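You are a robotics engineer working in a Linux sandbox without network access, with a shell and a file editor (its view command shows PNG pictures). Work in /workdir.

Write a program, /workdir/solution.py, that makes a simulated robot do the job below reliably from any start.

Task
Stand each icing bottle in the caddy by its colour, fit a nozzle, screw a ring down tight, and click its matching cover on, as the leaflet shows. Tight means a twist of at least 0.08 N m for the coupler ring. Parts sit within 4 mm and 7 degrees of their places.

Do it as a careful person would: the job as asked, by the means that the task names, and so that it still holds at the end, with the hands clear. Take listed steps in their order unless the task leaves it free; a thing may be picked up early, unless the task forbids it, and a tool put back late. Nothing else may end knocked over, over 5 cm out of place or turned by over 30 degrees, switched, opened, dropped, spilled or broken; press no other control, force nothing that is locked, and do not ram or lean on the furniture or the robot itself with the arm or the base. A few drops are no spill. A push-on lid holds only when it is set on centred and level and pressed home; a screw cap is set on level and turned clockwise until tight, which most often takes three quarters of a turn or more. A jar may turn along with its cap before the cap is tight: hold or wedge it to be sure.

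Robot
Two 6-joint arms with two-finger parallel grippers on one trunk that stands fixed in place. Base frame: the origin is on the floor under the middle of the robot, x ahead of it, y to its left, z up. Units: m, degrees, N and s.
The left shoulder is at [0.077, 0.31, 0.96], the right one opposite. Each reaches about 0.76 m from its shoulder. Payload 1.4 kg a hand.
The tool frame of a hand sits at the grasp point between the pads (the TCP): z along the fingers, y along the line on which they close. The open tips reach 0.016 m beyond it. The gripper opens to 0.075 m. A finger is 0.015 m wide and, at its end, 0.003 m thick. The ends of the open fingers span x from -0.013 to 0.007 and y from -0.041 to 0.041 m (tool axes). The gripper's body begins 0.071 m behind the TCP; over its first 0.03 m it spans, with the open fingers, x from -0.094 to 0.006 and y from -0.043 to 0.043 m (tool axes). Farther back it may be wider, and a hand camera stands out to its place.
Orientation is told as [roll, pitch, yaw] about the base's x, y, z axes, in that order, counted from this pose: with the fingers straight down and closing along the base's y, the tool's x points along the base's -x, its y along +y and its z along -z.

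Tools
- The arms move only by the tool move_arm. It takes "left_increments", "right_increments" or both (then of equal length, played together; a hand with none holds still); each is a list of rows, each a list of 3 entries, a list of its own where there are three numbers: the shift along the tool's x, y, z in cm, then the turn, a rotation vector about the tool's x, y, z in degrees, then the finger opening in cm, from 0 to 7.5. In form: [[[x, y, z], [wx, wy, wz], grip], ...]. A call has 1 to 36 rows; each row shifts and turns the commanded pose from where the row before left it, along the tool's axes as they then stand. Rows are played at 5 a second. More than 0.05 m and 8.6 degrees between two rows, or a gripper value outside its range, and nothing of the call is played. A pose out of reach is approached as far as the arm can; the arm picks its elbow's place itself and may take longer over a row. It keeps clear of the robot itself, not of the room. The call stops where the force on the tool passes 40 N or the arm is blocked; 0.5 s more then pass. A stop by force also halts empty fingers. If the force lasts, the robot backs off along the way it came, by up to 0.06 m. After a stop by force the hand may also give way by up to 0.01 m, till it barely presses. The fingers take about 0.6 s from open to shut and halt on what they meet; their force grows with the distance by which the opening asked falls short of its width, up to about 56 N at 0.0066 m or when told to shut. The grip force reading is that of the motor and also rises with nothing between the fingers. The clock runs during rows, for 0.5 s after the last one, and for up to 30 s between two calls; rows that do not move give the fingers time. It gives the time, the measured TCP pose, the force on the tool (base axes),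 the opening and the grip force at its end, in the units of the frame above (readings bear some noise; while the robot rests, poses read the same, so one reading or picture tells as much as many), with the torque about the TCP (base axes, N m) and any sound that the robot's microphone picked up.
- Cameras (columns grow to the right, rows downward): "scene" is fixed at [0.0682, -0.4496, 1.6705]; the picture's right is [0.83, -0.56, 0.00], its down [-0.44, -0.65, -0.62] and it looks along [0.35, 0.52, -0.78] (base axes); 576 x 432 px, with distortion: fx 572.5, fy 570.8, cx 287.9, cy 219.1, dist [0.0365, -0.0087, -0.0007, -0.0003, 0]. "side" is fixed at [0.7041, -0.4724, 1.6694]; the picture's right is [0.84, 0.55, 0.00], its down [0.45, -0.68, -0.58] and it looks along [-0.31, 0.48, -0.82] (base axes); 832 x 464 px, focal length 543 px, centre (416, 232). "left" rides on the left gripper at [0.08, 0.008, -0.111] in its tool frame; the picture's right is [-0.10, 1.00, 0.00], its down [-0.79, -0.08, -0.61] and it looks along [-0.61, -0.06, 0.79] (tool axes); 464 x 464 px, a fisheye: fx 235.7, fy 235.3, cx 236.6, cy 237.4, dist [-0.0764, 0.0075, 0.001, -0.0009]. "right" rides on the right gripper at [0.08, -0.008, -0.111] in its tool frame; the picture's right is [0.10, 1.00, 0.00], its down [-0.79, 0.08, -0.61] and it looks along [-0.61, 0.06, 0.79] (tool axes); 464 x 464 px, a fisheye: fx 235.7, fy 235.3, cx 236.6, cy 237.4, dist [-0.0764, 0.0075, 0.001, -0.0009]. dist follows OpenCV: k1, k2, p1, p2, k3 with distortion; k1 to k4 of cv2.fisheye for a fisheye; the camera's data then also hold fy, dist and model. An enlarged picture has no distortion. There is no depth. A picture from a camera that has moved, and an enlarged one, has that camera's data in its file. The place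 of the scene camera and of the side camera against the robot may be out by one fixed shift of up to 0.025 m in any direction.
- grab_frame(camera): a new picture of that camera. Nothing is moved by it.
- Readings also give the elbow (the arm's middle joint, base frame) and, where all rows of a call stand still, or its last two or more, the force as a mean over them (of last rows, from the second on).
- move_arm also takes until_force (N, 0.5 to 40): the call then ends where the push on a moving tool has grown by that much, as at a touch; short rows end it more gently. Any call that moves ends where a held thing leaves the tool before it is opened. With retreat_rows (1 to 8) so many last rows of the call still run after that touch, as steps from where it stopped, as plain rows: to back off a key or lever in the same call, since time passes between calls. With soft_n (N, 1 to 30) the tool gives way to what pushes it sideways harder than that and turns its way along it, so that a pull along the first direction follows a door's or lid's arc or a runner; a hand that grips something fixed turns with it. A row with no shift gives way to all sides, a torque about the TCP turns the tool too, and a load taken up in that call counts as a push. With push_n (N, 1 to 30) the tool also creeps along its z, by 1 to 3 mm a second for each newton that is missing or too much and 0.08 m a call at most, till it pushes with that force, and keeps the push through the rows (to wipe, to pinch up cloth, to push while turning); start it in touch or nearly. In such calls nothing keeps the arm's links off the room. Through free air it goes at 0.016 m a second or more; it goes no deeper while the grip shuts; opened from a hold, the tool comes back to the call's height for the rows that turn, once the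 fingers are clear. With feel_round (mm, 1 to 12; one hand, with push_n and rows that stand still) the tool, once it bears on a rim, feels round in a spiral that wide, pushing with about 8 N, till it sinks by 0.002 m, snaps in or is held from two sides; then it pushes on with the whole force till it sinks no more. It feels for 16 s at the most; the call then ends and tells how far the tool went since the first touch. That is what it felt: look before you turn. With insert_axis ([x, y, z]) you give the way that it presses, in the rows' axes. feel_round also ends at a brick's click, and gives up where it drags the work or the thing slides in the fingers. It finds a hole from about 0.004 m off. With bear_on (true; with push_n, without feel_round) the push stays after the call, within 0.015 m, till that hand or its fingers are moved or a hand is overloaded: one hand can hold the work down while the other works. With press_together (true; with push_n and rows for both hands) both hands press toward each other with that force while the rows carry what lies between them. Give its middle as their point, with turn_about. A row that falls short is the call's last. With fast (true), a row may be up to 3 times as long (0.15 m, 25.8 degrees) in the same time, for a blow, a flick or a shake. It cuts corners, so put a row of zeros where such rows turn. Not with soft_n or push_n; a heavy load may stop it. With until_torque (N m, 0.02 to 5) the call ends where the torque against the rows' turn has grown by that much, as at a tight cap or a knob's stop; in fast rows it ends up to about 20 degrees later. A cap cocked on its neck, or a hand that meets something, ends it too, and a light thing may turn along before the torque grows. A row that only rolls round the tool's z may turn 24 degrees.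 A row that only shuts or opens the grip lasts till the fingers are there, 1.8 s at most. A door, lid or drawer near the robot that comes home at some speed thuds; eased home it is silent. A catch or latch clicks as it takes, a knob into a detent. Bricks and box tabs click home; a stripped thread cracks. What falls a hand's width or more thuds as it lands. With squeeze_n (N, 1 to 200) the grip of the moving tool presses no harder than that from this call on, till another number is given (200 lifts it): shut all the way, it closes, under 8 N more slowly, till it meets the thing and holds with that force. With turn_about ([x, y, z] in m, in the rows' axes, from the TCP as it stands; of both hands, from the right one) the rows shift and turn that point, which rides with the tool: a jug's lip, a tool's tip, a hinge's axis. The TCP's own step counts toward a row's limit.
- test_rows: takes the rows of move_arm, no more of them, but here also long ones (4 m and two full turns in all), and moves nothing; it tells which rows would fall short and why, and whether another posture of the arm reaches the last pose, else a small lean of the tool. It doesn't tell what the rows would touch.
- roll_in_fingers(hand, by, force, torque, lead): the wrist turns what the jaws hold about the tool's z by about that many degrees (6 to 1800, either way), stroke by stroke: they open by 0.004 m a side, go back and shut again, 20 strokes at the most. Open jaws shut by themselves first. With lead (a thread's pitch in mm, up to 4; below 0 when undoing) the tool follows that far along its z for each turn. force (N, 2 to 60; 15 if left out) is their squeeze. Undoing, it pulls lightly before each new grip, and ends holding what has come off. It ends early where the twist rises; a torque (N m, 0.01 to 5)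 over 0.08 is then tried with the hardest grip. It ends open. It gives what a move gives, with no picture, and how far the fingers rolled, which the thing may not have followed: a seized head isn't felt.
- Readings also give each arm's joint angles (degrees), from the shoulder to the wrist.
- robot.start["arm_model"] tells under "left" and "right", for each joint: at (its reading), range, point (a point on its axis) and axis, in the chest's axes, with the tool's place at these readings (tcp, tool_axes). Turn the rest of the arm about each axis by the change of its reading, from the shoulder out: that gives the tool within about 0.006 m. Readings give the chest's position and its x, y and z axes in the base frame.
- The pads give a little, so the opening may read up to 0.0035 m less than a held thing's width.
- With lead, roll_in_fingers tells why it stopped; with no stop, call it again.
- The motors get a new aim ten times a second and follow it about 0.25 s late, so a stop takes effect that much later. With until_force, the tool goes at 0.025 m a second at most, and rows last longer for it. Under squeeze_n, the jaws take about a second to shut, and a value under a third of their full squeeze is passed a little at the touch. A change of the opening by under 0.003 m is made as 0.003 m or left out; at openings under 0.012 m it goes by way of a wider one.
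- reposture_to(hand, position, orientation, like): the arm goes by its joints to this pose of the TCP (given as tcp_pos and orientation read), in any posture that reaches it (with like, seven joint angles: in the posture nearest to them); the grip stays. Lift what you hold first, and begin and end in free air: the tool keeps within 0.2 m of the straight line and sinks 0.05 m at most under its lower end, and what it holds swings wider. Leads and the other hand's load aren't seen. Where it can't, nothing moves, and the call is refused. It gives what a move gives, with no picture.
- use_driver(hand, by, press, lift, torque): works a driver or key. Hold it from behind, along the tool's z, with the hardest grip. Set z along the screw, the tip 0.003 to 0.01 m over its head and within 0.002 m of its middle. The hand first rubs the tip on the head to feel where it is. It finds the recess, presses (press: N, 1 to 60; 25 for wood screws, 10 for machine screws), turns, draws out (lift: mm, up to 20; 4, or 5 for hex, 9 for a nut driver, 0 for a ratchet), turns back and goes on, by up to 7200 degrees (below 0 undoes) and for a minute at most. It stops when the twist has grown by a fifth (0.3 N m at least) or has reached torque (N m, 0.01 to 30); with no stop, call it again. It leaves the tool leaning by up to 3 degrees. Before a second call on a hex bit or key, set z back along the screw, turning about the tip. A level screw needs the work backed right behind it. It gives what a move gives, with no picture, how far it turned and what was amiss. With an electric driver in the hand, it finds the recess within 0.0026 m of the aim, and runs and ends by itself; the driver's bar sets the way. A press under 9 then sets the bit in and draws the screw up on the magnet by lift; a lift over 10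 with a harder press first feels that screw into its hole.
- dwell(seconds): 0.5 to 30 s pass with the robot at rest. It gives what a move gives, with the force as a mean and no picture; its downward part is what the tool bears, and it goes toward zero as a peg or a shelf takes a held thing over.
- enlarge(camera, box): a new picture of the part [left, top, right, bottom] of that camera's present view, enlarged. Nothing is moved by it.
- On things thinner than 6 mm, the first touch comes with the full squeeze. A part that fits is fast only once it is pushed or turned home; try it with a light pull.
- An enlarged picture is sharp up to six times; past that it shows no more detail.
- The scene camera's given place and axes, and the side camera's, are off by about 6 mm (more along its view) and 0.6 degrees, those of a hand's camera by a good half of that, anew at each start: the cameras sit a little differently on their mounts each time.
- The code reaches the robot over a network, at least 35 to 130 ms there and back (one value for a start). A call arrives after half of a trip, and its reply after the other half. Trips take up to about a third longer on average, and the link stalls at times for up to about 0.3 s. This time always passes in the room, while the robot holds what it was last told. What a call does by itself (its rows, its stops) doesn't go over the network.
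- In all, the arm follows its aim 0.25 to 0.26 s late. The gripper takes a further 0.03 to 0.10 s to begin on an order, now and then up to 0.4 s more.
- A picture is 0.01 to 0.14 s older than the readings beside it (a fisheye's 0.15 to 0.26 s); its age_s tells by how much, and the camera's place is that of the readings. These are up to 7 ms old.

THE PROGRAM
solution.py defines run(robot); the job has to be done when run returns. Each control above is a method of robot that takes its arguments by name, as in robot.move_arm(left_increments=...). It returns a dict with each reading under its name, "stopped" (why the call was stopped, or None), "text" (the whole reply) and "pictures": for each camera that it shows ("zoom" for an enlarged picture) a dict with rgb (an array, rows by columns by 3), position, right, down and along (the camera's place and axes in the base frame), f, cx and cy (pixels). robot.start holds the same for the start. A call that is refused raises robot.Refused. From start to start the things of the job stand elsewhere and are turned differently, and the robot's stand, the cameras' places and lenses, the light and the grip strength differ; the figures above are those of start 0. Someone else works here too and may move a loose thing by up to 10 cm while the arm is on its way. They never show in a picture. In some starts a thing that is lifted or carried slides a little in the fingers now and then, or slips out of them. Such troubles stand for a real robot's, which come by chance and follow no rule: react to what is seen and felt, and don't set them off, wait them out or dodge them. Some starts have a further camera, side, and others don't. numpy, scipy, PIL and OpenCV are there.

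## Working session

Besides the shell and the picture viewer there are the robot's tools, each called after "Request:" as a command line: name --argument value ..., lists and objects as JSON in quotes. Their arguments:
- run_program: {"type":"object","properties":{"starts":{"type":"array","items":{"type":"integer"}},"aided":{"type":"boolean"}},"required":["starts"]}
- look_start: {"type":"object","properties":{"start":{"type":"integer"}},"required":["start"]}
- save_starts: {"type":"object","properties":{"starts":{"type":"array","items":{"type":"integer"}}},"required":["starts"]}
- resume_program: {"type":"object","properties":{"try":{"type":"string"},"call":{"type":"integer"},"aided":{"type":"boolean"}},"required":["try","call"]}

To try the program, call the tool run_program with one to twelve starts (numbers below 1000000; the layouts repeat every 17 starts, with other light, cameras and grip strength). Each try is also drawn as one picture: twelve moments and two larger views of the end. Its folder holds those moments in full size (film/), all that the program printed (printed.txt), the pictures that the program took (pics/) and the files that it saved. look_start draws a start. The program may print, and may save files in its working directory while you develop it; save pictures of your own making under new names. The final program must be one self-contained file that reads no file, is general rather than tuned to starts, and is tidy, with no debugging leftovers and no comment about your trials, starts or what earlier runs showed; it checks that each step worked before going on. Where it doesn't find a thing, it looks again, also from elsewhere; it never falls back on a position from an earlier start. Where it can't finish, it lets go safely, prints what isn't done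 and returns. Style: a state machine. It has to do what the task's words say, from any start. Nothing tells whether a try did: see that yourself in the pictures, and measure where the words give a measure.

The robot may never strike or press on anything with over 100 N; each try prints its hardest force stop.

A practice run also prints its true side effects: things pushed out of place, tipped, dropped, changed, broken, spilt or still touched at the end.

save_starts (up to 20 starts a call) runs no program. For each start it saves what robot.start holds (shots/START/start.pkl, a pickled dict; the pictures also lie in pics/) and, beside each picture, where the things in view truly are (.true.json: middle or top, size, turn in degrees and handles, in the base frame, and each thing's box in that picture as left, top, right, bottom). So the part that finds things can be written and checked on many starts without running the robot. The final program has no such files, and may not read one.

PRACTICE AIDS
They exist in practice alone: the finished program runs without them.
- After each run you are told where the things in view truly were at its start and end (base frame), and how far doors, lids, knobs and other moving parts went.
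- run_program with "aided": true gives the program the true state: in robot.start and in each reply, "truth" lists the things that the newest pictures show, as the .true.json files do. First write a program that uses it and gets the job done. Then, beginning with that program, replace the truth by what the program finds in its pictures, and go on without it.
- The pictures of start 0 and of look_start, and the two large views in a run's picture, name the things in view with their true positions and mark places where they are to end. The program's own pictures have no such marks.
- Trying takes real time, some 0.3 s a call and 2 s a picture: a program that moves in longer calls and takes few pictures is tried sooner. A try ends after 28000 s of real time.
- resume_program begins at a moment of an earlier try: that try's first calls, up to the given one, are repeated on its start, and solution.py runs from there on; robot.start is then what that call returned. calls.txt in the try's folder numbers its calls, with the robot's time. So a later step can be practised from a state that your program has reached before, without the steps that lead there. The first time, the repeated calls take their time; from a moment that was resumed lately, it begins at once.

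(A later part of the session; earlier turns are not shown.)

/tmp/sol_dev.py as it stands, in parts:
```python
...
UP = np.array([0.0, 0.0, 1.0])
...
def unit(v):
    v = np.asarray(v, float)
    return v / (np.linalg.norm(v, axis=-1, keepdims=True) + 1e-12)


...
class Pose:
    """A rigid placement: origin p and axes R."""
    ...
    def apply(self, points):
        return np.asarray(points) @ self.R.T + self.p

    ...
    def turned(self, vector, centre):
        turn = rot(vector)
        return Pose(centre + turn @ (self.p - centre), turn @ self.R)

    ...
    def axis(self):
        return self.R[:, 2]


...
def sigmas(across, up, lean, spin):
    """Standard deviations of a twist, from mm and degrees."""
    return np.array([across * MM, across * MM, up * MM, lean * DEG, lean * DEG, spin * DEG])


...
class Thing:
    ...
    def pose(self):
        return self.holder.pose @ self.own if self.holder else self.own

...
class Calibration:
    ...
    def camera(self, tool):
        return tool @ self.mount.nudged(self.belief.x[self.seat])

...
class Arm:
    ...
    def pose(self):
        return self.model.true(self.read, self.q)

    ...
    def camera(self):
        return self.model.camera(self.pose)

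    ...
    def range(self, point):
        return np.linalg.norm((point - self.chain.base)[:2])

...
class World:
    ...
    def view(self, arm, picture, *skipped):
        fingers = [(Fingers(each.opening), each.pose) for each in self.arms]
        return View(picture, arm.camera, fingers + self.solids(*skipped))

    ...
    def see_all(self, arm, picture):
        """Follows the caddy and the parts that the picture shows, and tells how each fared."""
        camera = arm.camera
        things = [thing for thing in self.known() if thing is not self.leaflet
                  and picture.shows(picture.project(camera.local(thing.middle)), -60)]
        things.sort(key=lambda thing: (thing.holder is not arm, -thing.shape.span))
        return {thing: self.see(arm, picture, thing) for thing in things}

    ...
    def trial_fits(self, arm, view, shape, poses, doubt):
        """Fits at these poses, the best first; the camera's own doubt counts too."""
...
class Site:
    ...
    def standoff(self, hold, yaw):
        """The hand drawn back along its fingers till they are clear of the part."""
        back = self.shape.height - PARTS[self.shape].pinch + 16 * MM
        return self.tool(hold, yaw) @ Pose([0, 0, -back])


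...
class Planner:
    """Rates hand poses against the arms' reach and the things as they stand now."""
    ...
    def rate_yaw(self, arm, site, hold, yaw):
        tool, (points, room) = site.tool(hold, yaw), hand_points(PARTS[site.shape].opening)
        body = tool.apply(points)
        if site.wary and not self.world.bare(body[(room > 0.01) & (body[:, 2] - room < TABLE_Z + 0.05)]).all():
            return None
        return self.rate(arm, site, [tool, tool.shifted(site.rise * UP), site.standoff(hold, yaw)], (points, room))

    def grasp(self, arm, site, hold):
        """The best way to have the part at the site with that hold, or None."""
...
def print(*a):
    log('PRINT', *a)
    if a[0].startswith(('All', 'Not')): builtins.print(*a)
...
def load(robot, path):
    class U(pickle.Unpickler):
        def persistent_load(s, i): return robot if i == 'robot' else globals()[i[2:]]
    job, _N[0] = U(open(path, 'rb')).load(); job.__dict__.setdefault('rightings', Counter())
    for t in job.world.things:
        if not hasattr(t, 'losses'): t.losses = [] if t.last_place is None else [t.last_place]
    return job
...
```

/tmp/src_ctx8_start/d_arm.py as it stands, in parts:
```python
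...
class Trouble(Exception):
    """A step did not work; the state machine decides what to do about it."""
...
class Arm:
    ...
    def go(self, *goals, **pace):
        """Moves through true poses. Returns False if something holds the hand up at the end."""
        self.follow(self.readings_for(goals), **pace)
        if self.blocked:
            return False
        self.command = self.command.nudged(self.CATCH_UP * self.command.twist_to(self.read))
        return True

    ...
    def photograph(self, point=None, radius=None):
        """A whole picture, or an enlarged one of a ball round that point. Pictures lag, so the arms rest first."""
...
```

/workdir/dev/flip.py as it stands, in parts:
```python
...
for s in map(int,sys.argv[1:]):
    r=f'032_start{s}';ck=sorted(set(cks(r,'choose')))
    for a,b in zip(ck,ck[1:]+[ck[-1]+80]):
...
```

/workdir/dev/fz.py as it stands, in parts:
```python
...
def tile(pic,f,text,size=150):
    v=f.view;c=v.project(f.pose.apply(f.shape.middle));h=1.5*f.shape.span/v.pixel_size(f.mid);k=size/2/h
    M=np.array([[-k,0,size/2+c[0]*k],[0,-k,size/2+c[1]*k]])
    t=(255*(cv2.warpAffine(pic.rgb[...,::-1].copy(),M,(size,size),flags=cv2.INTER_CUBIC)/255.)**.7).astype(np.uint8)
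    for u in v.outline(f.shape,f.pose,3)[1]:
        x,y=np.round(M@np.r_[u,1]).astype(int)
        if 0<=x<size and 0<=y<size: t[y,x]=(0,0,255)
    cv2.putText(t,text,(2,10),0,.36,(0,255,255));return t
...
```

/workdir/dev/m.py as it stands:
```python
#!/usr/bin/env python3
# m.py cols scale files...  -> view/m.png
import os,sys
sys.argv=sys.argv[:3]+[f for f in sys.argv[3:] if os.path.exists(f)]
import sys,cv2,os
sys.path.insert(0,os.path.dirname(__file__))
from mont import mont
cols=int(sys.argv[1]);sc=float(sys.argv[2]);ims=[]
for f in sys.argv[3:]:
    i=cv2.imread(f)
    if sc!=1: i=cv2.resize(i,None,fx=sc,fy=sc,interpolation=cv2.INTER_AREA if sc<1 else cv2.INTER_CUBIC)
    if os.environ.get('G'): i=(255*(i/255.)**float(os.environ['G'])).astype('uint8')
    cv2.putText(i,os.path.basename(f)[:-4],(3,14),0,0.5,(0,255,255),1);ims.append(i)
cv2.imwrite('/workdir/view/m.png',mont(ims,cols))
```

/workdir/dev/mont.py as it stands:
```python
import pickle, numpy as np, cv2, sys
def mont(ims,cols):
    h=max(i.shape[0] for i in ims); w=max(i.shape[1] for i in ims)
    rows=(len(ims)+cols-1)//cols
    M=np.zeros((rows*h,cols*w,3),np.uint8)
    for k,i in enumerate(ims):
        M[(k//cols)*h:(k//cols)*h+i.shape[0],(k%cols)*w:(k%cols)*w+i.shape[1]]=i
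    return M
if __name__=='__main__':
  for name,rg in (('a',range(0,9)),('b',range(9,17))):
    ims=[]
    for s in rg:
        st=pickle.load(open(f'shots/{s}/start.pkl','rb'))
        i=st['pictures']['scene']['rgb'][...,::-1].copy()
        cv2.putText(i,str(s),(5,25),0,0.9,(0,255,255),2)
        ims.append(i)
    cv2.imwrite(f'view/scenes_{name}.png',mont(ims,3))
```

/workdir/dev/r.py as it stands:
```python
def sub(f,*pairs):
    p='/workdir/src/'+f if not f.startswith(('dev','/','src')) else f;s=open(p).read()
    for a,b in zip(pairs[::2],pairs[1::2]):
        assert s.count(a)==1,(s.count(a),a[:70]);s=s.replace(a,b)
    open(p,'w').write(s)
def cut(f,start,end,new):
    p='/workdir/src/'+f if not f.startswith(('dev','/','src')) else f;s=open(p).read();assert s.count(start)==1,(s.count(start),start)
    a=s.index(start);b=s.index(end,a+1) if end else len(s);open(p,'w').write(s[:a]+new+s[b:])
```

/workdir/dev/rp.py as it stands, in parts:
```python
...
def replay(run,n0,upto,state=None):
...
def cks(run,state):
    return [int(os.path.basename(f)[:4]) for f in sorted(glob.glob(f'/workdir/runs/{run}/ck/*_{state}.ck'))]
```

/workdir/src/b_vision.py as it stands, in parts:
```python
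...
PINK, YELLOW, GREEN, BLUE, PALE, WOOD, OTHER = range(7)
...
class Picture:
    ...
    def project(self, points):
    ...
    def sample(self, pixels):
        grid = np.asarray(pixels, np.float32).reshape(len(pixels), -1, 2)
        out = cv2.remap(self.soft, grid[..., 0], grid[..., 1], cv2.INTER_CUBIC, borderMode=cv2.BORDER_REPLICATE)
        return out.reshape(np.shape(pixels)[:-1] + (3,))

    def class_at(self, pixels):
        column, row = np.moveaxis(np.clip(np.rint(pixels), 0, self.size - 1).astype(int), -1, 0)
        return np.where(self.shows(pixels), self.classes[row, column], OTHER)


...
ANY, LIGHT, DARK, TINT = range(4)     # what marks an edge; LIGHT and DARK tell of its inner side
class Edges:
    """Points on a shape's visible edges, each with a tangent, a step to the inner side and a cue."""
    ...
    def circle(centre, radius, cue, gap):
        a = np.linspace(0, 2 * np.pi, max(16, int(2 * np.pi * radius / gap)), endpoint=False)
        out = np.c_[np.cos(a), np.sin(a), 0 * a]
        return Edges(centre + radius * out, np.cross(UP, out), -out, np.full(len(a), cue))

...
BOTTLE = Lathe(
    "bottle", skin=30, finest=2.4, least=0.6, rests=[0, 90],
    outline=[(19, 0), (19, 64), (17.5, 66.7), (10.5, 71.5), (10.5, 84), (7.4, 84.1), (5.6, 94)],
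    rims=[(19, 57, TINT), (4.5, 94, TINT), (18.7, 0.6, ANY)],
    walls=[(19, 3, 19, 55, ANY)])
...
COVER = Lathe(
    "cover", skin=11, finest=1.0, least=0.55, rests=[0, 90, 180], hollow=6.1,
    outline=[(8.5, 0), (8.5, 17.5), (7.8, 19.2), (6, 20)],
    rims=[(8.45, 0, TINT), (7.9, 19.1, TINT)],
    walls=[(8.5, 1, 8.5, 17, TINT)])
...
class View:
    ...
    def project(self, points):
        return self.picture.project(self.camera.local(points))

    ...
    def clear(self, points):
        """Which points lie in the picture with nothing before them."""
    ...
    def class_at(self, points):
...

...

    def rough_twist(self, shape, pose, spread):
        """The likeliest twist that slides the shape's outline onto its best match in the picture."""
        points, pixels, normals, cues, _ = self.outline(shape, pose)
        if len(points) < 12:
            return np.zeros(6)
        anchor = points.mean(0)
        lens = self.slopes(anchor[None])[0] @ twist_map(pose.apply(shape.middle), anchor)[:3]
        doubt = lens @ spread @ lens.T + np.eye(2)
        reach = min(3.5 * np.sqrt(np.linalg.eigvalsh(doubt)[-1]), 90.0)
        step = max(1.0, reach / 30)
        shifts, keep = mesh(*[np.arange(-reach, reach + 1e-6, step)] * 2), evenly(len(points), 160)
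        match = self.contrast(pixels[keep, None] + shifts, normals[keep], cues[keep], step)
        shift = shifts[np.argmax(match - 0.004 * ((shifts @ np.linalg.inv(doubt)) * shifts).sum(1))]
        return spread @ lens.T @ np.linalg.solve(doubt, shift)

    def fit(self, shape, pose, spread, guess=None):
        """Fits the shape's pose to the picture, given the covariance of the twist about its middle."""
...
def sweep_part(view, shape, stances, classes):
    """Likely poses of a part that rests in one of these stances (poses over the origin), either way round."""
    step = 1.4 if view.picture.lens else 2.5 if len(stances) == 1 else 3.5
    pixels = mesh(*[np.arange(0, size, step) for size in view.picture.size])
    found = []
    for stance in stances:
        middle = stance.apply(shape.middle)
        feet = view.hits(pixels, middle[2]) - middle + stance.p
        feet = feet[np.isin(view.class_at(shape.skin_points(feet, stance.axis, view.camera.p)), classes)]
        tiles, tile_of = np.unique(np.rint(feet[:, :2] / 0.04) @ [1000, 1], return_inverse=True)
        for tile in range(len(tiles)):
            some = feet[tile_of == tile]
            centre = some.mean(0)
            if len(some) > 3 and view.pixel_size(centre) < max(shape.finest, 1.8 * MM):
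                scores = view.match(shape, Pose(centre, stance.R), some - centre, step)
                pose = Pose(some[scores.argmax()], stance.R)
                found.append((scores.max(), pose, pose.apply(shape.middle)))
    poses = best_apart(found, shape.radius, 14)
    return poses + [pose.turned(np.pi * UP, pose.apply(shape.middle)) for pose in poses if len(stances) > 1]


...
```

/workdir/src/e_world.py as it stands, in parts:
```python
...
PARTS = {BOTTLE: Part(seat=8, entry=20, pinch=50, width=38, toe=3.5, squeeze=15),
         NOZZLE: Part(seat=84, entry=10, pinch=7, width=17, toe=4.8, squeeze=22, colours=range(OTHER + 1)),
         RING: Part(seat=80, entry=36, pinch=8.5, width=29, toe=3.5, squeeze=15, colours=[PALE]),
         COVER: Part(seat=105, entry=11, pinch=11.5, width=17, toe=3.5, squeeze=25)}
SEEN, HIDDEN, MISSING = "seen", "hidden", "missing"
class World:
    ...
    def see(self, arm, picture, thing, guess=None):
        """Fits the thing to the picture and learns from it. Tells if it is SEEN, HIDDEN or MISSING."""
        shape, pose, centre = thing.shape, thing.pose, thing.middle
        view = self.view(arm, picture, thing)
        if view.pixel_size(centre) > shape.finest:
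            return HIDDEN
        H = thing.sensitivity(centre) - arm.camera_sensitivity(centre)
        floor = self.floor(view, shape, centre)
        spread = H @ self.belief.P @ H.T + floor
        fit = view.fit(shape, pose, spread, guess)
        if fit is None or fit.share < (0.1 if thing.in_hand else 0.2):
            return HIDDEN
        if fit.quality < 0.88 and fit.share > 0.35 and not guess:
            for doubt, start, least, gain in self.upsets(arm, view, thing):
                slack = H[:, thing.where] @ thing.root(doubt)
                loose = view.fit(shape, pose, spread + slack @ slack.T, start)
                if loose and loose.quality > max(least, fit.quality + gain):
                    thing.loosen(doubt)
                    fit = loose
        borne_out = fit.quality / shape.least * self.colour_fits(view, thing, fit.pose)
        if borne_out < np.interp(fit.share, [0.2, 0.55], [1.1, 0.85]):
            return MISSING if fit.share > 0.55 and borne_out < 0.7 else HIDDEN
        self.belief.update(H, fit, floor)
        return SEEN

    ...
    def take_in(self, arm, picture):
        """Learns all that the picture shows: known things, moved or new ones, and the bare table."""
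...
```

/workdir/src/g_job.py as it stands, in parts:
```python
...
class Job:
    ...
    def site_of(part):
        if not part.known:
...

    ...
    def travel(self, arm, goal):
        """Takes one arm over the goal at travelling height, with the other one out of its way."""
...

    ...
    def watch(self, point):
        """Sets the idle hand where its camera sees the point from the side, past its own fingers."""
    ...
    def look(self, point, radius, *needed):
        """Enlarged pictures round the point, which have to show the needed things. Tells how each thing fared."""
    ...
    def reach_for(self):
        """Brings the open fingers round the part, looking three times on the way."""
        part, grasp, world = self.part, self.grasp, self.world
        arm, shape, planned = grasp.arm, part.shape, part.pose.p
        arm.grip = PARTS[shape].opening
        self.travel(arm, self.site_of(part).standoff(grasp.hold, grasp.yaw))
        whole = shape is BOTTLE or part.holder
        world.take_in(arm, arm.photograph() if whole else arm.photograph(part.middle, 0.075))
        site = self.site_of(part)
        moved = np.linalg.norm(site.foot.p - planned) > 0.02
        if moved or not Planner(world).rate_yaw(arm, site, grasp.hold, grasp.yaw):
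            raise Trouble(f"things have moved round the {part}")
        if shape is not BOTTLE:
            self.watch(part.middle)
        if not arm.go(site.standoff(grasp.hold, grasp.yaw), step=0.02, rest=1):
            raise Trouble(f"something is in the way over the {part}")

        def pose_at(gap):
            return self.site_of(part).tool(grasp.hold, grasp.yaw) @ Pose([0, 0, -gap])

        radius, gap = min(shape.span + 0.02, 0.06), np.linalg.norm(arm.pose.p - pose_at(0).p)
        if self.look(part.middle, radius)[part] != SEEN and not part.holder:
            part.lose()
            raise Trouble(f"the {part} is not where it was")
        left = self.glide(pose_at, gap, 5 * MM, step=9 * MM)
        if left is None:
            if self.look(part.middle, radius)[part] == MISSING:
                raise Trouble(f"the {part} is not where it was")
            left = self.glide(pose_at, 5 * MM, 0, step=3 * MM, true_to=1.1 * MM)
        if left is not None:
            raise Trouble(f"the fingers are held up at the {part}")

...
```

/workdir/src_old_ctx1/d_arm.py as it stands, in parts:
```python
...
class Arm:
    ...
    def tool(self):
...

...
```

View /workdir/view/m.png

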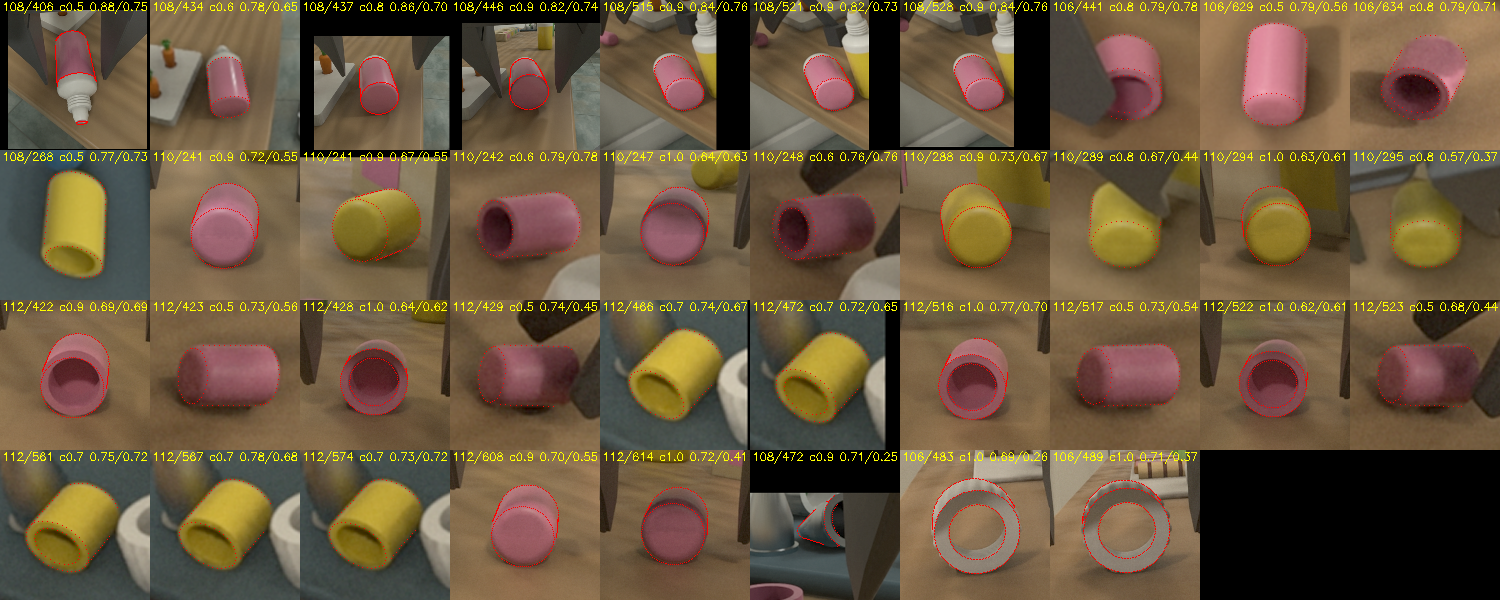

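```bash
cd /workdir && cat dev/r.py && python3 - <<'EOF'
import sys; sys.path.insert(0,'dev')
from r import *
sub('src/b_vision.py','''    def rough_twist(self, shape, pose, spread):''','''    def shows_reversed(self, shape, pose):
        """Whether the part's ends show the other way round: a bottle's neck hides the table, a cover's bore is dark."""
        if shape is BOTTLE:
            neck = pose.apply(np.outer(np.arange(66, 90, 2) * MM, UP))
            return (self.clear(neck) & (self.class_at(neck) == WOOD)).mean() > 0.5
        slant = unit(self.camera.p - pose.apply(shape.middle)) @ pose.axis
        if shape is not COVER or abs(slant) < 0.55:
            return False
        end = UP * shape.height * (slant > 0)
        circles = [pose.apply(Edges.circle(end, r * shape.hollow, ANY, MM).points) for r in (0.7, 1.18)]
        if not all(self.clear(circle).all() for circle in circles):
            return False
        inner, outer = (self.picture.sample(self.project(circle)).sum(1) for circle in circles)
        shade = np.percentile(inner, 15) / np.median(outer)
        return shade < 0.68 if slant > 0 else shade > 0.85

    def rough_twist(self, shape, pose, spread):''')
EOF
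cat > dev/shade.py <<'EOF'
from rp import *
from fz import tile
DEG,MM=S.DEG,S.MM
def shade(v,shape,pose):
    slant=S.unit(v.camera.p-pose.apply(shape.middle))@pose.axis
    end=S.UP*shape.height*(slant>0)
    C=[pose.apply(S.Edges.circle(end,r*shape.hollow,0,MM).points) for r in (.7,1.18)]
    if abs(slant)<.5 or not all(v.clear(c).all() for c in C): return None
    i,o=(v.picture.sample(v.project(c)).sum(1) for c in C)
    return slant,np.percentile(i,15)/np.median(o)
out=[]
for s in map(int,sys.argv[1:]):
    r=f'032_start{s}';ck=sorted(set(cks(r,'choose')))
    for a,b in zip(ck,ck[1:]+[ck[-1]+80]):
        if b-a<2: continue
        for n,job,arm,pic in replay(r,a,min(b,a+24),'choose'):
            w=job.world
            if pic.lens: w.see_all(arm,pic); continue
            o=w.see_all(arm,pic)
            for p in o:
                if p.shape is S.COVER and o[p]==S.SEEN and not p.holder:
                    v=w.view(arm,pic,p);f=w.trial_fits(arm,v,p.shape,[p.pose],S.sigmas(1,1,.5,1))
                    x=f and shade(v,p.shape,f[0].pose)
                    if x:
                        f=f[0];f.view,f.shape,f.mid=v,p.shape,p.middle
                        out.append((s,n,p.pose.axis[2],*x,tile(pic,f,f'{s}/{n} c{x[0]:.1f} s{x[1]:.2f}',120)))
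    pickle.dump([o for o in out if o[0]==s],open(f'/tmp/sh{s}.pk','wb'))
EOF
cd dev && (timeout 560 python3 shade.py 106 108 > /tmp/f1.txt 2>&1 & timeout 560 python3 shade.py 112 110 > /tmp/f2.txt 2>&1; wait); cat /tmp/f1.txt /tmp/f2.txt | tail -n 5; cd ..; python3 - <<'EOF'
import pickle,numpy as np,cv2
R=sum((pickle.load(open(f'/tmp/sh{s}.pk','rb')) for s in (106,108,110,112)),[])
U=[r for r in R if r[2]>.7];print(len(R),len(U),np.sort([round(float(r[4]),2) for r in U])[:20])
R=[r for r in R if r[2]<.7]+sorted(U,key=lambda r:r[4])[:6];R.sort(key=lambda r:r[4])
R=[R[i] for i in np.unique(np.linspace(0,len(R)-1,60).astype(int))]
T=[r[-1] for r in R]
while len(T)%12:T.append(0*T[0])
cv2.imwrite('view/m.png',np.vstack([np.hstack(T[i:i+12]) for i in range(0,len(T),12)]))
EOF
```

```text
def sub(f,*pairs):
    p='/workdir/src/'+f if not f.startswith(('dev','/','src')) else f;s=open(p).read()
    for a,b in zip(pairs[::2],pairs[1::2]):
        assert s.count(a)==1,(s.count(a),a[:70]);s=s.replace(a,b)
    open(p,'w').write(s)
def cut(f,start,end,new):
    p='/workdir/src/'+f if not f.startswith(('dev','/','src')) else f;s=open(p).read();assert s.count(start)==1,(s.count(start),start)
    a=s.index(start);b=s.index(end,a+1) if end else len(s);open(p,'w').write(s[:a]+new+s[b:])
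108 50 [0.31 0.33 0.33 0.34 0.34 0.34 0.35 0.35 0.36 0.37 0.37 0.38 0.38 0.39
 0.39 0.39 0.4  0.42 0.45 0.94]
```

View /workdir/view/m.png

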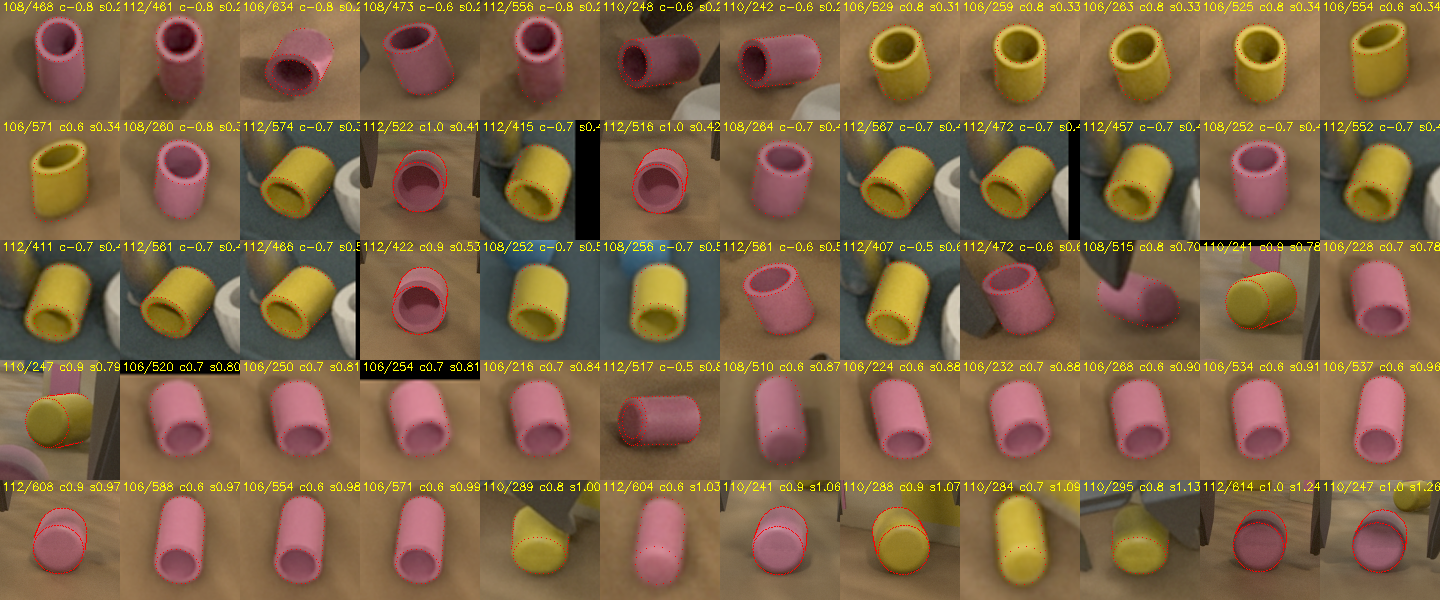

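```bash
cd /workdir && python3 - <<'EOF'
import sys; sys.path.insert(0,'dev')
from r import *
sub('b_vision.py','''            return (self.clear(neck) & (self.class_at(neck) == WOOD)).mean() > 0.5''',
'''            return pose.axis[2] < 0.5 and (self.clear(neck) & (self.class_at(neck) == WOOD)).mean() > 0.5''',
'shade < 0.68','shade < 0.66',
'pose.turned(np.pi * UP, pose.apply(shape.middle)) for pose in poses','pose.turned(np.pi * UP, pose.apply(UP * shape.skin)) for pose in poses')
sub('e_world.py','''        borne_out = fit.quality''','''        if thing.losses and shape in PARTS and view.shows_reversed(shape, fit.pose):
            return MISSING
        borne_out = fit.quality''')
cut('g_job.py','''        arm, shape, planned = grasp.arm''','''        if self.look(part.middle, radius)[part] != SEEN and not part.holder''','''        arm, shape, planned = grasp.arm, part.shape, part.pose
        radius = min(shape.span + 0.02, 0.06)

        def check_site(picture):
            world.take_in(arm, picture)
            site = self.site_of(part)
            moved = np.linalg.norm(site.foot.p - planned.p) > 0.02 or site.foot.axis @ planned.axis < 0.9
            if moved or not Planner(world).rate_yaw(arm, site, grasp.hold, grasp.yaw):
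                raise Trouble(f"things have moved round the {part}")

        def pose_at(gap):
            return self.site_of(part).tool(grasp.hold, grasp.yaw) @ Pose([0, 0, -gap])

        arm.grip = PARTS[shape].opening
        self.travel(arm, self.site_of(part).standoff(grasp.hold, grasp.yaw))
        check_site(arm.photograph() if shape is BOTTLE or part.holder else arm.photograph(part.middle, 0.075))
        if shape is not BOTTLE:
            self.watch(part.middle)
        if not arm.go(self.site_of(part).standoff(grasp.hold, grasp.yaw), step=0.02, rest=1):
            raise Trouble(f"something is in the way over the {part}")
        if part.losses:
            check_site(arm.photograph(part.middle, radius))
        gap = np.linalg.norm(arm.pose.p - pose_at(0).p)
''')
EOF
sed -n '/def reach_for/,/def fetch/p' src/g_job.py; cat src/d_arm.py | sed -n '/def photograph/,/^$/p'; grep -nE "^(RIGHT|PRINT|== choose \[)" runs/032_start106/log.txt | cut -c1-230
```

```text
    def reach_for(self):
        """Brings the open fingers round the part, looking three times on the way."""
        part, grasp, world = self.part, self.grasp, self.world
        arm, shape, planned = grasp.arm, part.shape, part.pose
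        radius = min(shape.span + 0.02, 0.06)

        def check_site(picture):
            world.take_in(arm, picture)
            site = self.site_of(part)
            moved = np.linalg.norm(site.foot.p - planned.p) > 0.02 or site.foot.axis @ planned.axis < 0.9
            if moved or not Planner(world).rate_yaw(arm, site, grasp.hold, grasp.yaw):
                raise Trouble(f"things have moved round the {part}")

        def pose_at(gap):
            return self.site_of(part).tool(grasp.hold, grasp.yaw) @ Pose([0, 0, -gap])

        arm.grip = PARTS[shape].opening
        self.travel(arm, self.site_of(part).standoff(grasp.hold, grasp.yaw))
        check_site(arm.photograph() if shape is BOTTLE or part.holder else arm.photograph(part.middle, 0.075))
        if shape is not BOTTLE:
            self.watch(part.middle)
        if not arm.go(self.site_of(part).standoff(grasp.hold, grasp.yaw), step=0.02, rest=1):
            raise Trouble(f"something is in the way over the {part}")
        if part.losses:
            check_site(arm.photograph(part.middle, radius))
        gap = np.linalg.norm(arm.pose.p - pose_at(0).p)
        if self.look(part.middle, radius)[part] != SEEN and not part.holder:
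            part.lose()
            raise Trouble(f"the {part} is not where it was")
        left = self.glide(pose_at, gap, 5 * MM, step=9 * MM)
        if left is None:
            if self.look(part.middle, radius)[part] == MISSING:
                raise Trouble(f"the {part} is not where it was")
            left = self.glide(pose_at, 5 * MM, 0, step=3 * MM, true_to=1.1 * MM)
        if left is not None:
            raise Trouble(f"the fingers are held up at the {part}")

    def fetch(self):
    def photograph(self, point=None, radius=None):
        """A whole picture, or an enlarged one of a ball round that point. Pictures lag, so the arms rest first."""
        if not self.link.settled:
            self.link.call("dwell", seconds=0.5)
        if point is None:
            data = self.link.call("grab_frame", camera=self.side)["pictures"][self.side]
        else:
            local = self.camera.local(point)
            half = np.clip(radius / np.linalg.norm(local) * self.lens.focal[0], 36, 110)
            middle = np.clip(self.lens.project(local), half, self.lens.size - half)
            box = [int(v) for v in np.r_[middle - half, middle + half]]
            data = self.link.call("enlarge", camera=self.side, box=box)["pictures"]["zoom"]
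        picture = Picture(data)
        self.read = picture.given @ self.model.mount.inverse()
        return picture
422:== choose ['ring[371.4, -126.2]L180', 'pink cover[410.7, -71.9]L91'] unfound ['yellow bottle', 'nozzle', 'yellow cover']
430:== choose ['ring[371.4, -126.2]L180', 'pink cover[410.6, -72.0]L91'] unfound ['nozzle', 'yellow cover']
501:== choose ['nozzle[300.3, -44.7]L105', 'ring[371.4, -126.2]L180', 'pink cover[410.8, -72.0]L91'] unfound []
502:RIGHT nozzle ('right', -60.6, -24.0, [80.0])
511:PRINT fetch: the nozzle is not where it was
514:== choose ['ring[371.3, -126.3]L180', 'pink cover[410.9, -71.9]L91'] unfound ['nozzle']
813:== choose ['ring[371.3, -126.1]L180', 'pink cover[410.8, -71.8]L91'] unfound []
814:RIGHT ring ('left', -135.9, -96.0, [60.0])
876:== choose ['pink cover[410.9, -71.8]L91'] unfound ['ring']
884:== choose ['ring[298.9, 456.1]L89', 'pink cover[410.9, -71.8]L91'] unfound []
885:RIGHT ring ('left', -45.3, -6.0, [80.0])
920:== choose ['pink cover[410.9, -71.7]L91'] unfound ['ring']
969:== choose ['pink cover[410.9, -71.8]L91'] unfound []
970:RIGHT pink cover ('right', -50.8, -12.0, [80.0])
992:PRINT fetch: the pink cover is not where it was
996:== choose ['pink cover[410.9, -71.8]L91'] unfound []
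997:RIGHT pink cover ('right', -50.9, -12.0, [80.0])
1020:PRINT fetch: the pink cover is not where it was
1024:== choose ['pink cover[411.2, -72.0]L91'] unfound []
1025:RIGHT pink cover ('right', -50.7, -12.0, [80.0])
1048:PRINT fetch: the pink cover is not where it was
1052:== choose ['pink cover[411.1, -71.8]L91'] unfound []
1053:RIGHT pink cover ('right', -50.8, -12.0, [80.0])
1105:== choose ['ring[337.3, -125.7]L55'] unfound ['pink cover']
1120:== choose ['pink cover[328.8, -112.6]L90'] unfound []
1121:RIGHT pink cover ('right', -67.6, -30.0, [80.0])
1179:== choose ['ring[418.6, -111.1]L54'] unfound ['pink cover']
1194:== choose [] unfound []
1197:PRINT Not done: bottle of the pink stack, bottle of the yellow stack, bottle of the green stack, bottle of the blue stack, nozzle of the pink stack, nozzle of the yellow stack, nozzle of the green stack, nozzle of the blue st
```

```bash
cd /workdir && grep -nE " ring" runs/032_start106/log.txt | awk -F: '$1>900' | grep -v "^.*== " | cut -c1-150 | grep -vE "lean (0|1)\.[0-9]" | head -20; sed -n 492,513p runs/032_start106/log.txt | cut -c1-170
```

```text
902:   seel#496 ring* q0.73/0.64/0.64 sh0.94 n0 d [0.3, 1.8, -0.3] 1.5 own [-9.0, -0.4, 19.6] lean 90.2 ERR[3, 0, 20] 
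903:   seer#497 ring* q0.78/0.87 sh0.57 n0 d [1.3, 10.0, -4.2] 0.3 own [-9.0, -0.3, 19.6] lean 90.1 ERR[3, 0, 20] 
907:   seel#501 ring* q0.83/0.88/0.97 sh0.83 n0 d [-0.1, -0.3, -1.6] 1.0 own [-9.0, -0.4, 19.6] lean 12.5 ERR[0, -1, 2] 
911:   seel#504 ring* q0.84/0.83/0.70 sh0.86 n0 d [-0.2, 0.1, -0.9] 1.1 own [-9.0, -0.3, 19.7] lean 5.7 ERR[-2, -1, 1] 
931:   seer#519 ring* q0.16/0.16/0.23 sh1.00 n0 d [-0.3, -0.4, 2.1] 6.1 own [2.7, -0.0, 18.2] lean 11.2  MISSING
932:   seer#520 ring* q0.04/0.04/0.04 sh1.00 n0 d [1.4, 1.1, -1.4] 0.3 own [2.7, -0.0, 18.2] lean 11.2  MISSING
958:   seer#533 ring* q0.26/0.41/0.29 sh1.00 n0 d [-4.3, -2.4, 1.6] 4.0 own [2.7, -0.0, 18.2] lean 8.1  MISSING
961:   seer#534 ring* q0.18/0.17/0.17 sh0.77 n0 d [-3.2, -2.1, 0.2] 3.7 own [2.7, -0.0, 18.2] lean 8.2  MISSING
978:   seer#541 ring* q0.12/0.12/0.13 sh0.93 n0 d [1.4, 1.7, 1.0] 5.7 own [2.7, -0.0, 18.2] lean 24.0  MISSING
981:   seel#542 ring* q0.55 sh0.13 n0 d [-7.0, 5.8, 14.8] 18.6 own [2.8, -0.0, 18.0] lean 23.9  HIDDEN
987:   seer#547 ring* q0.14/0.18/0.14 sh1.00 n0 d [-1.5, -1.9, 3.4] 2.5 own [2.8, -0.0, 18.1] lean 23.9  MISSING
989:   seel#548 ring* q0.47 sh0.23 n0 d [-5.3, 9.8, 5.4] 0.1 own [2.8, -0.0, 18.1] lean 23.9  HIDDEN
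1006:   seer#558 ring* q0.11/0.09/0.13 sh0.99 n0 d [-4.0, -4.7, 1.9] 3.4 own [2.8, -0.0, 18.1] lean 23.8  MISSING
1009:   seel#559 ring* q0.48 sh0.13 n0 d [-7.1, 4.7, 14.6] 13.7 own [2.9, -0.0, 18.0] lean 23.8  HIDDEN
1015:   seer#564 ring* q0.13/0.13/0.14 sh1.00 n0 d [-2.5, -3.0, 2.0] 1.9 own [2.8, -0.0, 18.0] lean 23.7  MISSING
1017:   seel#565 ring* q0.46 sh0.25 n0 d [3.1, -4.6, -2.3] 4.7 own [2.8, -0.0, 18.0] lean 23.7  HIDDEN
1034:   seer#575 ring* q0.12/0.17/0.11 sh1.00 n0 d [-3.7, -4.2, 1.9] 0.6 own [2.8, -0.0, 18.1] lean 24.0  MISSING
1037:   seel#576 ring* q0.50 sh0.13 n0 d [-6.3, 3.8, 13.5] 16.0 own [2.8, -0.0, 18.1] lean 24.0  HIDDEN
1043:   seer#581 ring* q0.14/0.15/0.16 sh1.00 n0 d [-1.4, -1.6, 3.0] 2.5 own [2.8, -0.0, 18.1] lean 24.0  MISSING
1045:   seel#582 ring* q0.59 sh0.20 n0 d [4.8, -7.4, -5.2] 3.3 own [2.8, -0.0, 18.1] lean 24.0  HIDDEN
   seer#236 pink cover q0.86/0.89 sh1.00 n0 d [2.4, 1.6, -2.8] 0.2 own [417.5, -64.7, 748.7] lean 90.9 ERR[0, -4, 9] 
#237 t452.2 r n10  [248.9, -460.3, 960.3] F [-3.7, 3.2, -2.2] T [-0.1, -0.01, -0.06] o 74.9 0.0   lag [-0.9, -0.5, 0.3]
#238 t455.4 l n13  [204.4, 149.3, 921.3] F [1.0, -0.3, -0.5] T [-0.03, 0.07, -0.06] o 74.9 0.2   lag [-2.6, -0.5, -0.7]
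   seel#240 pink bottle q0.87/0.85 sh0.85 n0 d [0.6, -0.1, 1.7] 0.5 own [463.7, 376.7, 740.5] lean 0.1 ERR[4, -1, 1] 
   seel#240 yellow bottle q0.84/0.84 sh0.94 n0 d [-2.6, -0.4, 2.0] 0.7 own [514.0, 179.5, 739.8] lean 0.1 ERR[3, -3, 0] 
   seel#240 green bottle q0.74/0.77 sh1.00 n0 d [-1.8, -0.2, 1.4] 0.1 own [385.0, 209.5, 740.9] lean 0.2 ERR[2, -2, 1] 
   seel#240 blue bottle q0.78/0.78 sh1.00 n0 d [3.9, 0.3, -2.7] 0.1 own [537.5, 255.2, 740.7] lean 0.2 ERR[2, -3, 1] 
   seel#241 yellow cover q0.78/0.73 sh1.00 n0 d [-2.5, -3.2, 3.6] 0.6 own [333.1, 71.8, 742.7] lean 0.1 ERR[2, -2, 3] 
   seel#241 nozzle q0.47 sh1.00 n0 d [3.3, -5.9, -5.9] 0.5 own [292.7, -31.3, 751.1] lean 104.6 ERR[-6, -9, 20] 
== choose ['nozzle[300.3, -44.7]L105', 'ring[371.4, -126.2]L180', 'pink cover[410.8, -72.0]L91'] unfound []
RIGHT nozzle ('right', -60.6, -24.0, [80.0])
== fetch real638 ('nozzle', 'pink') nozzle ('right', 'tilt', -60.6, 'yaw', 119.7, 1.18) ('SPOT', [380.0, 0.0, 740.0])
#242 t475.5 l n12  [248.4, 460.9, 960.0] F [-2.1, -2.9, -3.1] T [0.08, 0.0, 0.0] o 74.9 0.0   lag [-1.3, 1.1, -0.3]
#243 t480.6 r n22  [313.5, -67.1, 913.0] F [-4.4, -1.5, -1.0] T [-0.1, -0.07, -0.02] o 31.9 0.0   lag [0.8, -0.7, 1.1]
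   seer#245 green bottle q0.85 sh0.24 n0 d [-1.9, -0.8, -1.2] 0.3 own [385.1, 209.8, 740.7] lean 0.2 ERR[2, -2, 1] 
   seer#245 nozzle q0.13/0.11 sh1.00 n0 d [-3.5, 7.9, -3.1] 0.6 own [292.7, -31.3, 751.1] lean 104.6  MISSING
   seer#245 ring q0.99 sh0.45 n0 d [-0.4, 0.3, -1.7] 0.6 own [371.4, -126.2, 756.1] lean 179.9 ERR[0, -2, 16] 
   seer#245 pink cover q0.75/0.74 sh0.84 n0 d [0.3, -0.4, 1.2] 0.6 own [417.7, -64.6, 748.4] lean 90.9 ERR[0, -4, 8] 
   seer#245 yellow cover q0.81/0.67 sh1.00 n0 d [-0.6, 3.3, -2.2] 0.2 own [333.1, 71.8, 742.7] lean 0.1 ERR[2, -2, 3] 
PRINT fetch: the nozzle is not where it was
== recover real676 ('nozzle', 'pink') nozzle  ('SPOT', [380.0, 0.0, 740.0])
#246 t500.2 r n1  [314.4, -65.9, 913.0] F [-1.8, 0.3, -1.8] T [0.02, -0.02, 0.0] o 31.9 0.1   lag [0.0, 0.7, 0.7]
```

```bash
cd /workdir && sed -n 912,970p runs/032_start106/log.txt | sed -E 's/ T \[[^]]*\]//; s/ n0 d / d/' | cut -c1-140 | grep -v "bottle\|caddy"; python3 dev/m.py 3 0.8 runs/032_start106/dbg/051[5-9].jpg runs/032_start106/dbg/0520.jpg
```

```text
#505 t1473.0 l n1  [318.5, -41.5, 774.9] F [-6.3, 3.3, 2.0] o 28.3 16.7   lag [-0.2, -0.9, 1.4]
#506 t1473.8 l n1  [318.8, -41.0, 771.6] F [-6.2, 4.3, 2.9] o 28.3 15.5   lag [-0.0, -0.4, 1.1]
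#507 t1474.6 l n1  [318.1, -41.6, 769.5] F [-4.5, 3.8, 2.1] o 28.3 16.3   lag [-0.7, -1.1, 2.0]
#508 t1475.4 l n1  [317.2, -42.4, 768.9] F [-5.1, 3.4, 5.7] o 28.3 16.5   lag [-1.5, -1.8, 4.4]
#509 t1476.2 l n1  [317.9, -42.6, 769.9] F [5.2, -2.5, 0.3] o 28.3 16.2   lag [-0.8, -2.0, 1.0]
== release real2087 ('ring', 'pink') ring  ('SPOT', [320.0, -40.0, 740.0])
#510 t1477.8 l n2  [318.1, -42.5, 770.0] F [0.0, 0.9, 0.5] o 44.4 0.1   lag [-0.6, -1.9, 1.1]
#511 t1479.2 l n4  [332.6, -35.5, 771.3] F [0.7, -0.7, 0.4] o 44.4 0.1   lag [0.5, -1.5, 0.6]
== choose ['pink cover[410.9, -71.7]L91'] unfound ['ring']
== search real2089 None   
#512 t1484.1 l n21  [263.4, 31.6, 919.9] F [1.3, -2.5, 0.9] o 74.9 0.0   lag [-1.7, -0.1, -2.1]
   seel#515 pink cover q0.86/0.88 sh1.00 d[5.5, -5.0, -5.9] 0.4 own [417.7, -64.4, 748.4] lean 90.8 ERR[0, -4, 8] 
   seel#515 yellow cover q0.76/0.72 sh1.00 d[-0.9, 0.3, 0.9] 0.6 own [332.8, 72.0, 742.6] lean 0.2 ERR[2, -2, 3] 
#516 t1501.0 l n16  [251.3, 461.0, 961.1] F [2.4, 0.3, -1.6] o 74.9 0.1   lag [1.3, 1.1, 0.9]
#517 t1503.8 r n11  [218.3, -196.3, 922.9] F [1.9, 1.9, 1.1] o 74.9 0.1   lag [-0.7, -0.3, 0.9]
   seer#519 ring* q0.16/0.16/0.23 sh1.00 d[-0.3, -0.4, 2.1] 6.1 own [2.7, -0.0, 18.2] lean 11.2  MISSING
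   seer#520 ring* q0.04/0.04/0.04 sh1.00 d[1.4, 1.1, -1.4] 0.3 own [2.7, -0.0, 18.2] lean 11.2  MISSING
   seer#520 nozzle q0.61/0.60 sh1.00 d[-2.0, -0.7, 1.5] 0.3 own [320.7, -207.5, 744.6] lean 0.6 ERR[0, -2, 1] 
   seer#520 ring q0.94 sh0.67 d[2.7, 0.1, -1.4] 0.1 own [420.8, -261.3, 743.8] lean 0.2 ERR[0, -2, 0] 
   seer#520 ring q0.96 sh1.00 d[1.7, 0.2, -2.2] 0.3 own [318.8, -257.6, 744.0] lean 0.2 ERR[0, -2, 0] 
   seer#520 pink cover q0.91 sh0.92 d[1.5, 0.3, -0.5] 0.3 own [417.7, -64.4, 748.4] lean 90.8 ERR[0, -4, 8] 
#521 t1521.1 r n10  [249.5, -460.1, 961.2] F [-3.5, 3.1, -3.0] o 74.9 0.1   lag [-0.1, -0.1, 1.5]
#522 t1524.3 l n13  [310.4, 131.9, 923.6] F [0.1, 0.0, 1.9] o 74.9 0.1   lag [-1.6, -0.8, 1.6]
   seel#525 pink cover q0.51/0.57 sh0.89 d[7.7, -10.6, -9.7] 0.1 own [417.7, -64.4, 748.4] lean 90.8 ERR[0, -4, 8] 
   seel#525 yellow cover q0.79/0.80 sh1.00 d[0.3, -0.5, -0.9] 0.7 own [332.8, 72.0, 742.7] lean 0.3 ERR[2, -2, 3] 
#526 t1534.1 l n5  [216.1, 96.9, 923.0] F [2.2, -3.0, 1.7] o 74.9 0.1   lag [0.8, -1.6, 1.0]
   seel#529 pink cover q0.79/0.74 sh1.00 d[3.3, -3.2, -2.8] 0.1 own [417.7, -64.4, 748.4] lean 90.8 ERR[0, -4, 8] 
   seel#529 yellow cover q0.78/0.78 sh1.00 d[1.0, -1.0, -1.8] 0.6 own [332.7, 72.0, 742.6] lean 0.3 ERR[2, -2, 3] 
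#530 t1548.3 l n14  [248.0, 461.1, 960.2] F [-4.1, -2.6, -3.3] o 74.9 0.1   lag [-2.1, 1.2, 0.1]
#531 t1551.5 r n13  [360.7, -146.2, 923.7] F [-2.9, -2.2, -0.8] o 74.9 0.0   lag [-1.8, 1.4, 1.8]
   seer#533 ring* q0.26/0.41/0.29 sh1.00 d[-4.3, -2.4, 1.6] 4.0 own [2.7, -0.0, 18.2] lean 8.1  MISSING
   seer#534 ring* q0.18/0.17/0.17 sh0.77 d[-3.2, -2.1, 0.2] 3.7 own [2.7, -0.0, 18.2] lean 8.2  MISSING
   seer#534 nozzle q0.85/0.84 sh0.49 d[-2.6, -0.4, 8.1] 0.3 own [320.7, -207.5, 744.6] lean 0.7 ERR[0, -2, 1] 
   seer#534 nozzle q0.64/0.63 sh1.00 d[0.4, 0.2, -0.2] 0.5 own [422.7, -211.3, 744.6] lean 0.6 ERR[0, -2, 1] 
   seer#534 nozzle q0.55/0.61 sh1.00 d[0.8, 0.1, -0.8] 0.4 own [473.6, -213.1, 744.5] lean 0.5 ERR[-1, -3, 0] 
   seer#534 ring q1.00 sh0.59 d[0.8, -0.1, -1.5] 0.1 own [420.8, -261.3, 743.8] lean 0.2 ERR[0, -2, 0] 
   seer#534 pink cover q0.90 sh1.00 d[0.9, 1.0, -1.5] 0.0 own [417.7, -64.4, 748.4] lean 90.8 ERR[0, -4, 8] 
   seer#534 ring q0.99 sh0.62 d[2.2, -0.4, -2.5] 0.1 own [475.5, -254.8, 744.0] lean 0.0 ERR[-1, -3, 0] 
== choose ['pink cover[410.9, -71.8]L91'] unfound []
RIGHT pink cover ('right', -50.8, -12.0, [80.0])
```

```bash
cd /workdir && grep -nE "^T |^DROP|== fetch" runs/032_start106/log.txt | cut -c1-120 | head -24; grep -n "seer.*ring\*" runs/032_start106/log.txt | cut -c1-130 | head -8
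```

```text
58:== fetch real55 ('cover', 'pink') pink cover ('right', 'tilt', 16.0, 'yaw', -1.9, 2.0) 
123:DROP pink cover [400.0, -80.0, 740.0] 61.2
125:== fetch real99 ('cover', 'pink') yellow cover ('right', 'tilt', 8.0, 'yaw', 13.3, 1.87) 
171:DROP yellow cover [300.0, 20.0, 740.0] 72.7
173:== fetch real147 ('ring', 'pink') ring ('right', 'tilt', 16.0, 'yaw', 5.1, 2.0) 
228:DROP ring [471.8, -264.0, 762.0] 58.4
230:== fetch real191 ('ring', 'pink') ring ('right', 'tilt', 16.0, 'yaw', 7.4, 2.0) 
287:T the right arm stopped: out of reach
290:== fetch real261 ('nozzle', 'pink') nozzle ('right', 'tilt', 16.0, 'yaw', 19.4, 2.0) 
298:T things have moved round the nozzle
301:== fetch real290 ('nozzle', 'pink') nozzle ('right', 'tilt', 16.0, 'yaw', 16.1, 2.0) 
361:DROP nozzle [300.0, -100.0, 740.0] 57.6
363:== fetch real341 ('bottle', 'pink') pink bottle ('left', 'tilt', 16.0, 'yaw', 4.0, 2.0) 
391:DROP pink bottle [460.0, 380.0, 740.0] 112.4
393:== fetch real373 ('bottle', 'pink') yellow bottle ('left', 'tilt', 16.0, 'yaw', -13.8, 2.0) 
420:DROP yellow bottle [514.8, 188.3, 757.7] 106.0
503:== fetch real638 ('nozzle', 'pink') nozzle ('right', 'tilt', -60.6, 'yaw', 119.7, 1.18) ('SPOT', [380.0, 0.0, 740.0]
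815:== fetch real1949 ('ring', 'pink') ring ('left', 'tilt', -135.9, 'yaw', -53.8, 1.58) ('SPOT', [300.0, 460.0, 740.0])
886:== fetch real2046 ('ring', 'pink') ring ('left', 'tilt', -45.3, 'yaw', 93.0, 1.49) ('SPOT', [320.0, -40.0, 740.0])
971:== fetch real2195 ('cover', 'pink') pink cover ('right', 'tilt', -50.8, 'yaw', 47.1, 1.26) ('SPOT', [340.0, -140.0, 
998:== fetch real2220 ('cover', 'pink') pink cover ('right', 'tilt', -50.9, 'yaw', 47.1, 1.27) ('SPOT', [340.0, -140.0, 
1026:== fetch real2242 ('cover', 'pink') pink cover ('right', 'tilt', -50.7, 'yaw', 47.1, 1.27) ('SPOT', [340.0, -140.0,
1054:== fetch real2262 ('cover', 'pink') pink cover ('right', 'tilt', -50.8, 'yaw', 47.1, 1.28) ('SPOT', [340.0, -140.0,
1122:== fetch real2328 ('cover', 'pink') pink cover ('right', 'tilt', -67.6, 'yaw', 110.4, 1.36) ('SPOT', [420.0, -120.0
214:   seer#96 ring* q0.91 sh0.79 n0 d [0.1, 0.1, -0.2] 0.5 own [2.2, 0.1, 21.0] lean 0.4 ERR[1, -4, 1] 
274:   seer#122 ring* q0.90 sh0.78 n0 d [1.7, 0.2, 0.3] 0.5 own [1.9, -0.0, 19.4] lean 0.4 ERR[0, -3, 1] 
314:   seer#138 ring* q0.17/0.17/0.17 sh1.00 n0 d [-1.3, -0.4, -2.9] 5.0 own [1.7, -0.0, 19.7] lean 0.7  MISSING
332:   seer#146 ring* q0.20/0.21/0.24 sh0.92 n0 d [0.3, -0.2, 2.3] 2.2 own [1.8, -0.0, 19.6] lean 0.6  MISSING
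348:   seer#153 ring* q0.34 sh0.26 n0 d [5.9, 2.1, 0.9] 1.1 own [1.8, -0.0, 19.6] lean 1.1  HIDDEN
434:   seer#215 ring* q0.24/0.24/0.21 sh1.00 n0 d [-4.9, -4.4, -0.2] 3.0 own [1.8, -0.0, 19.5] lean 7.1  MISSING
435:   seer#216 ring* q0.06/0.07/0.10 sh1.00 n0 d [2.9, 2.7, -8.8] 5.1 own [1.8, -0.0, 19.5] lean 7.1  MISSING
443:   seer#219 ring* q0.23/0.25/0.21 sh1.00 n0 d [3.9, 1.2, 5.7] 0.4 own [1.9, -0.0, 19.3] lean 10.7  MISSING
```

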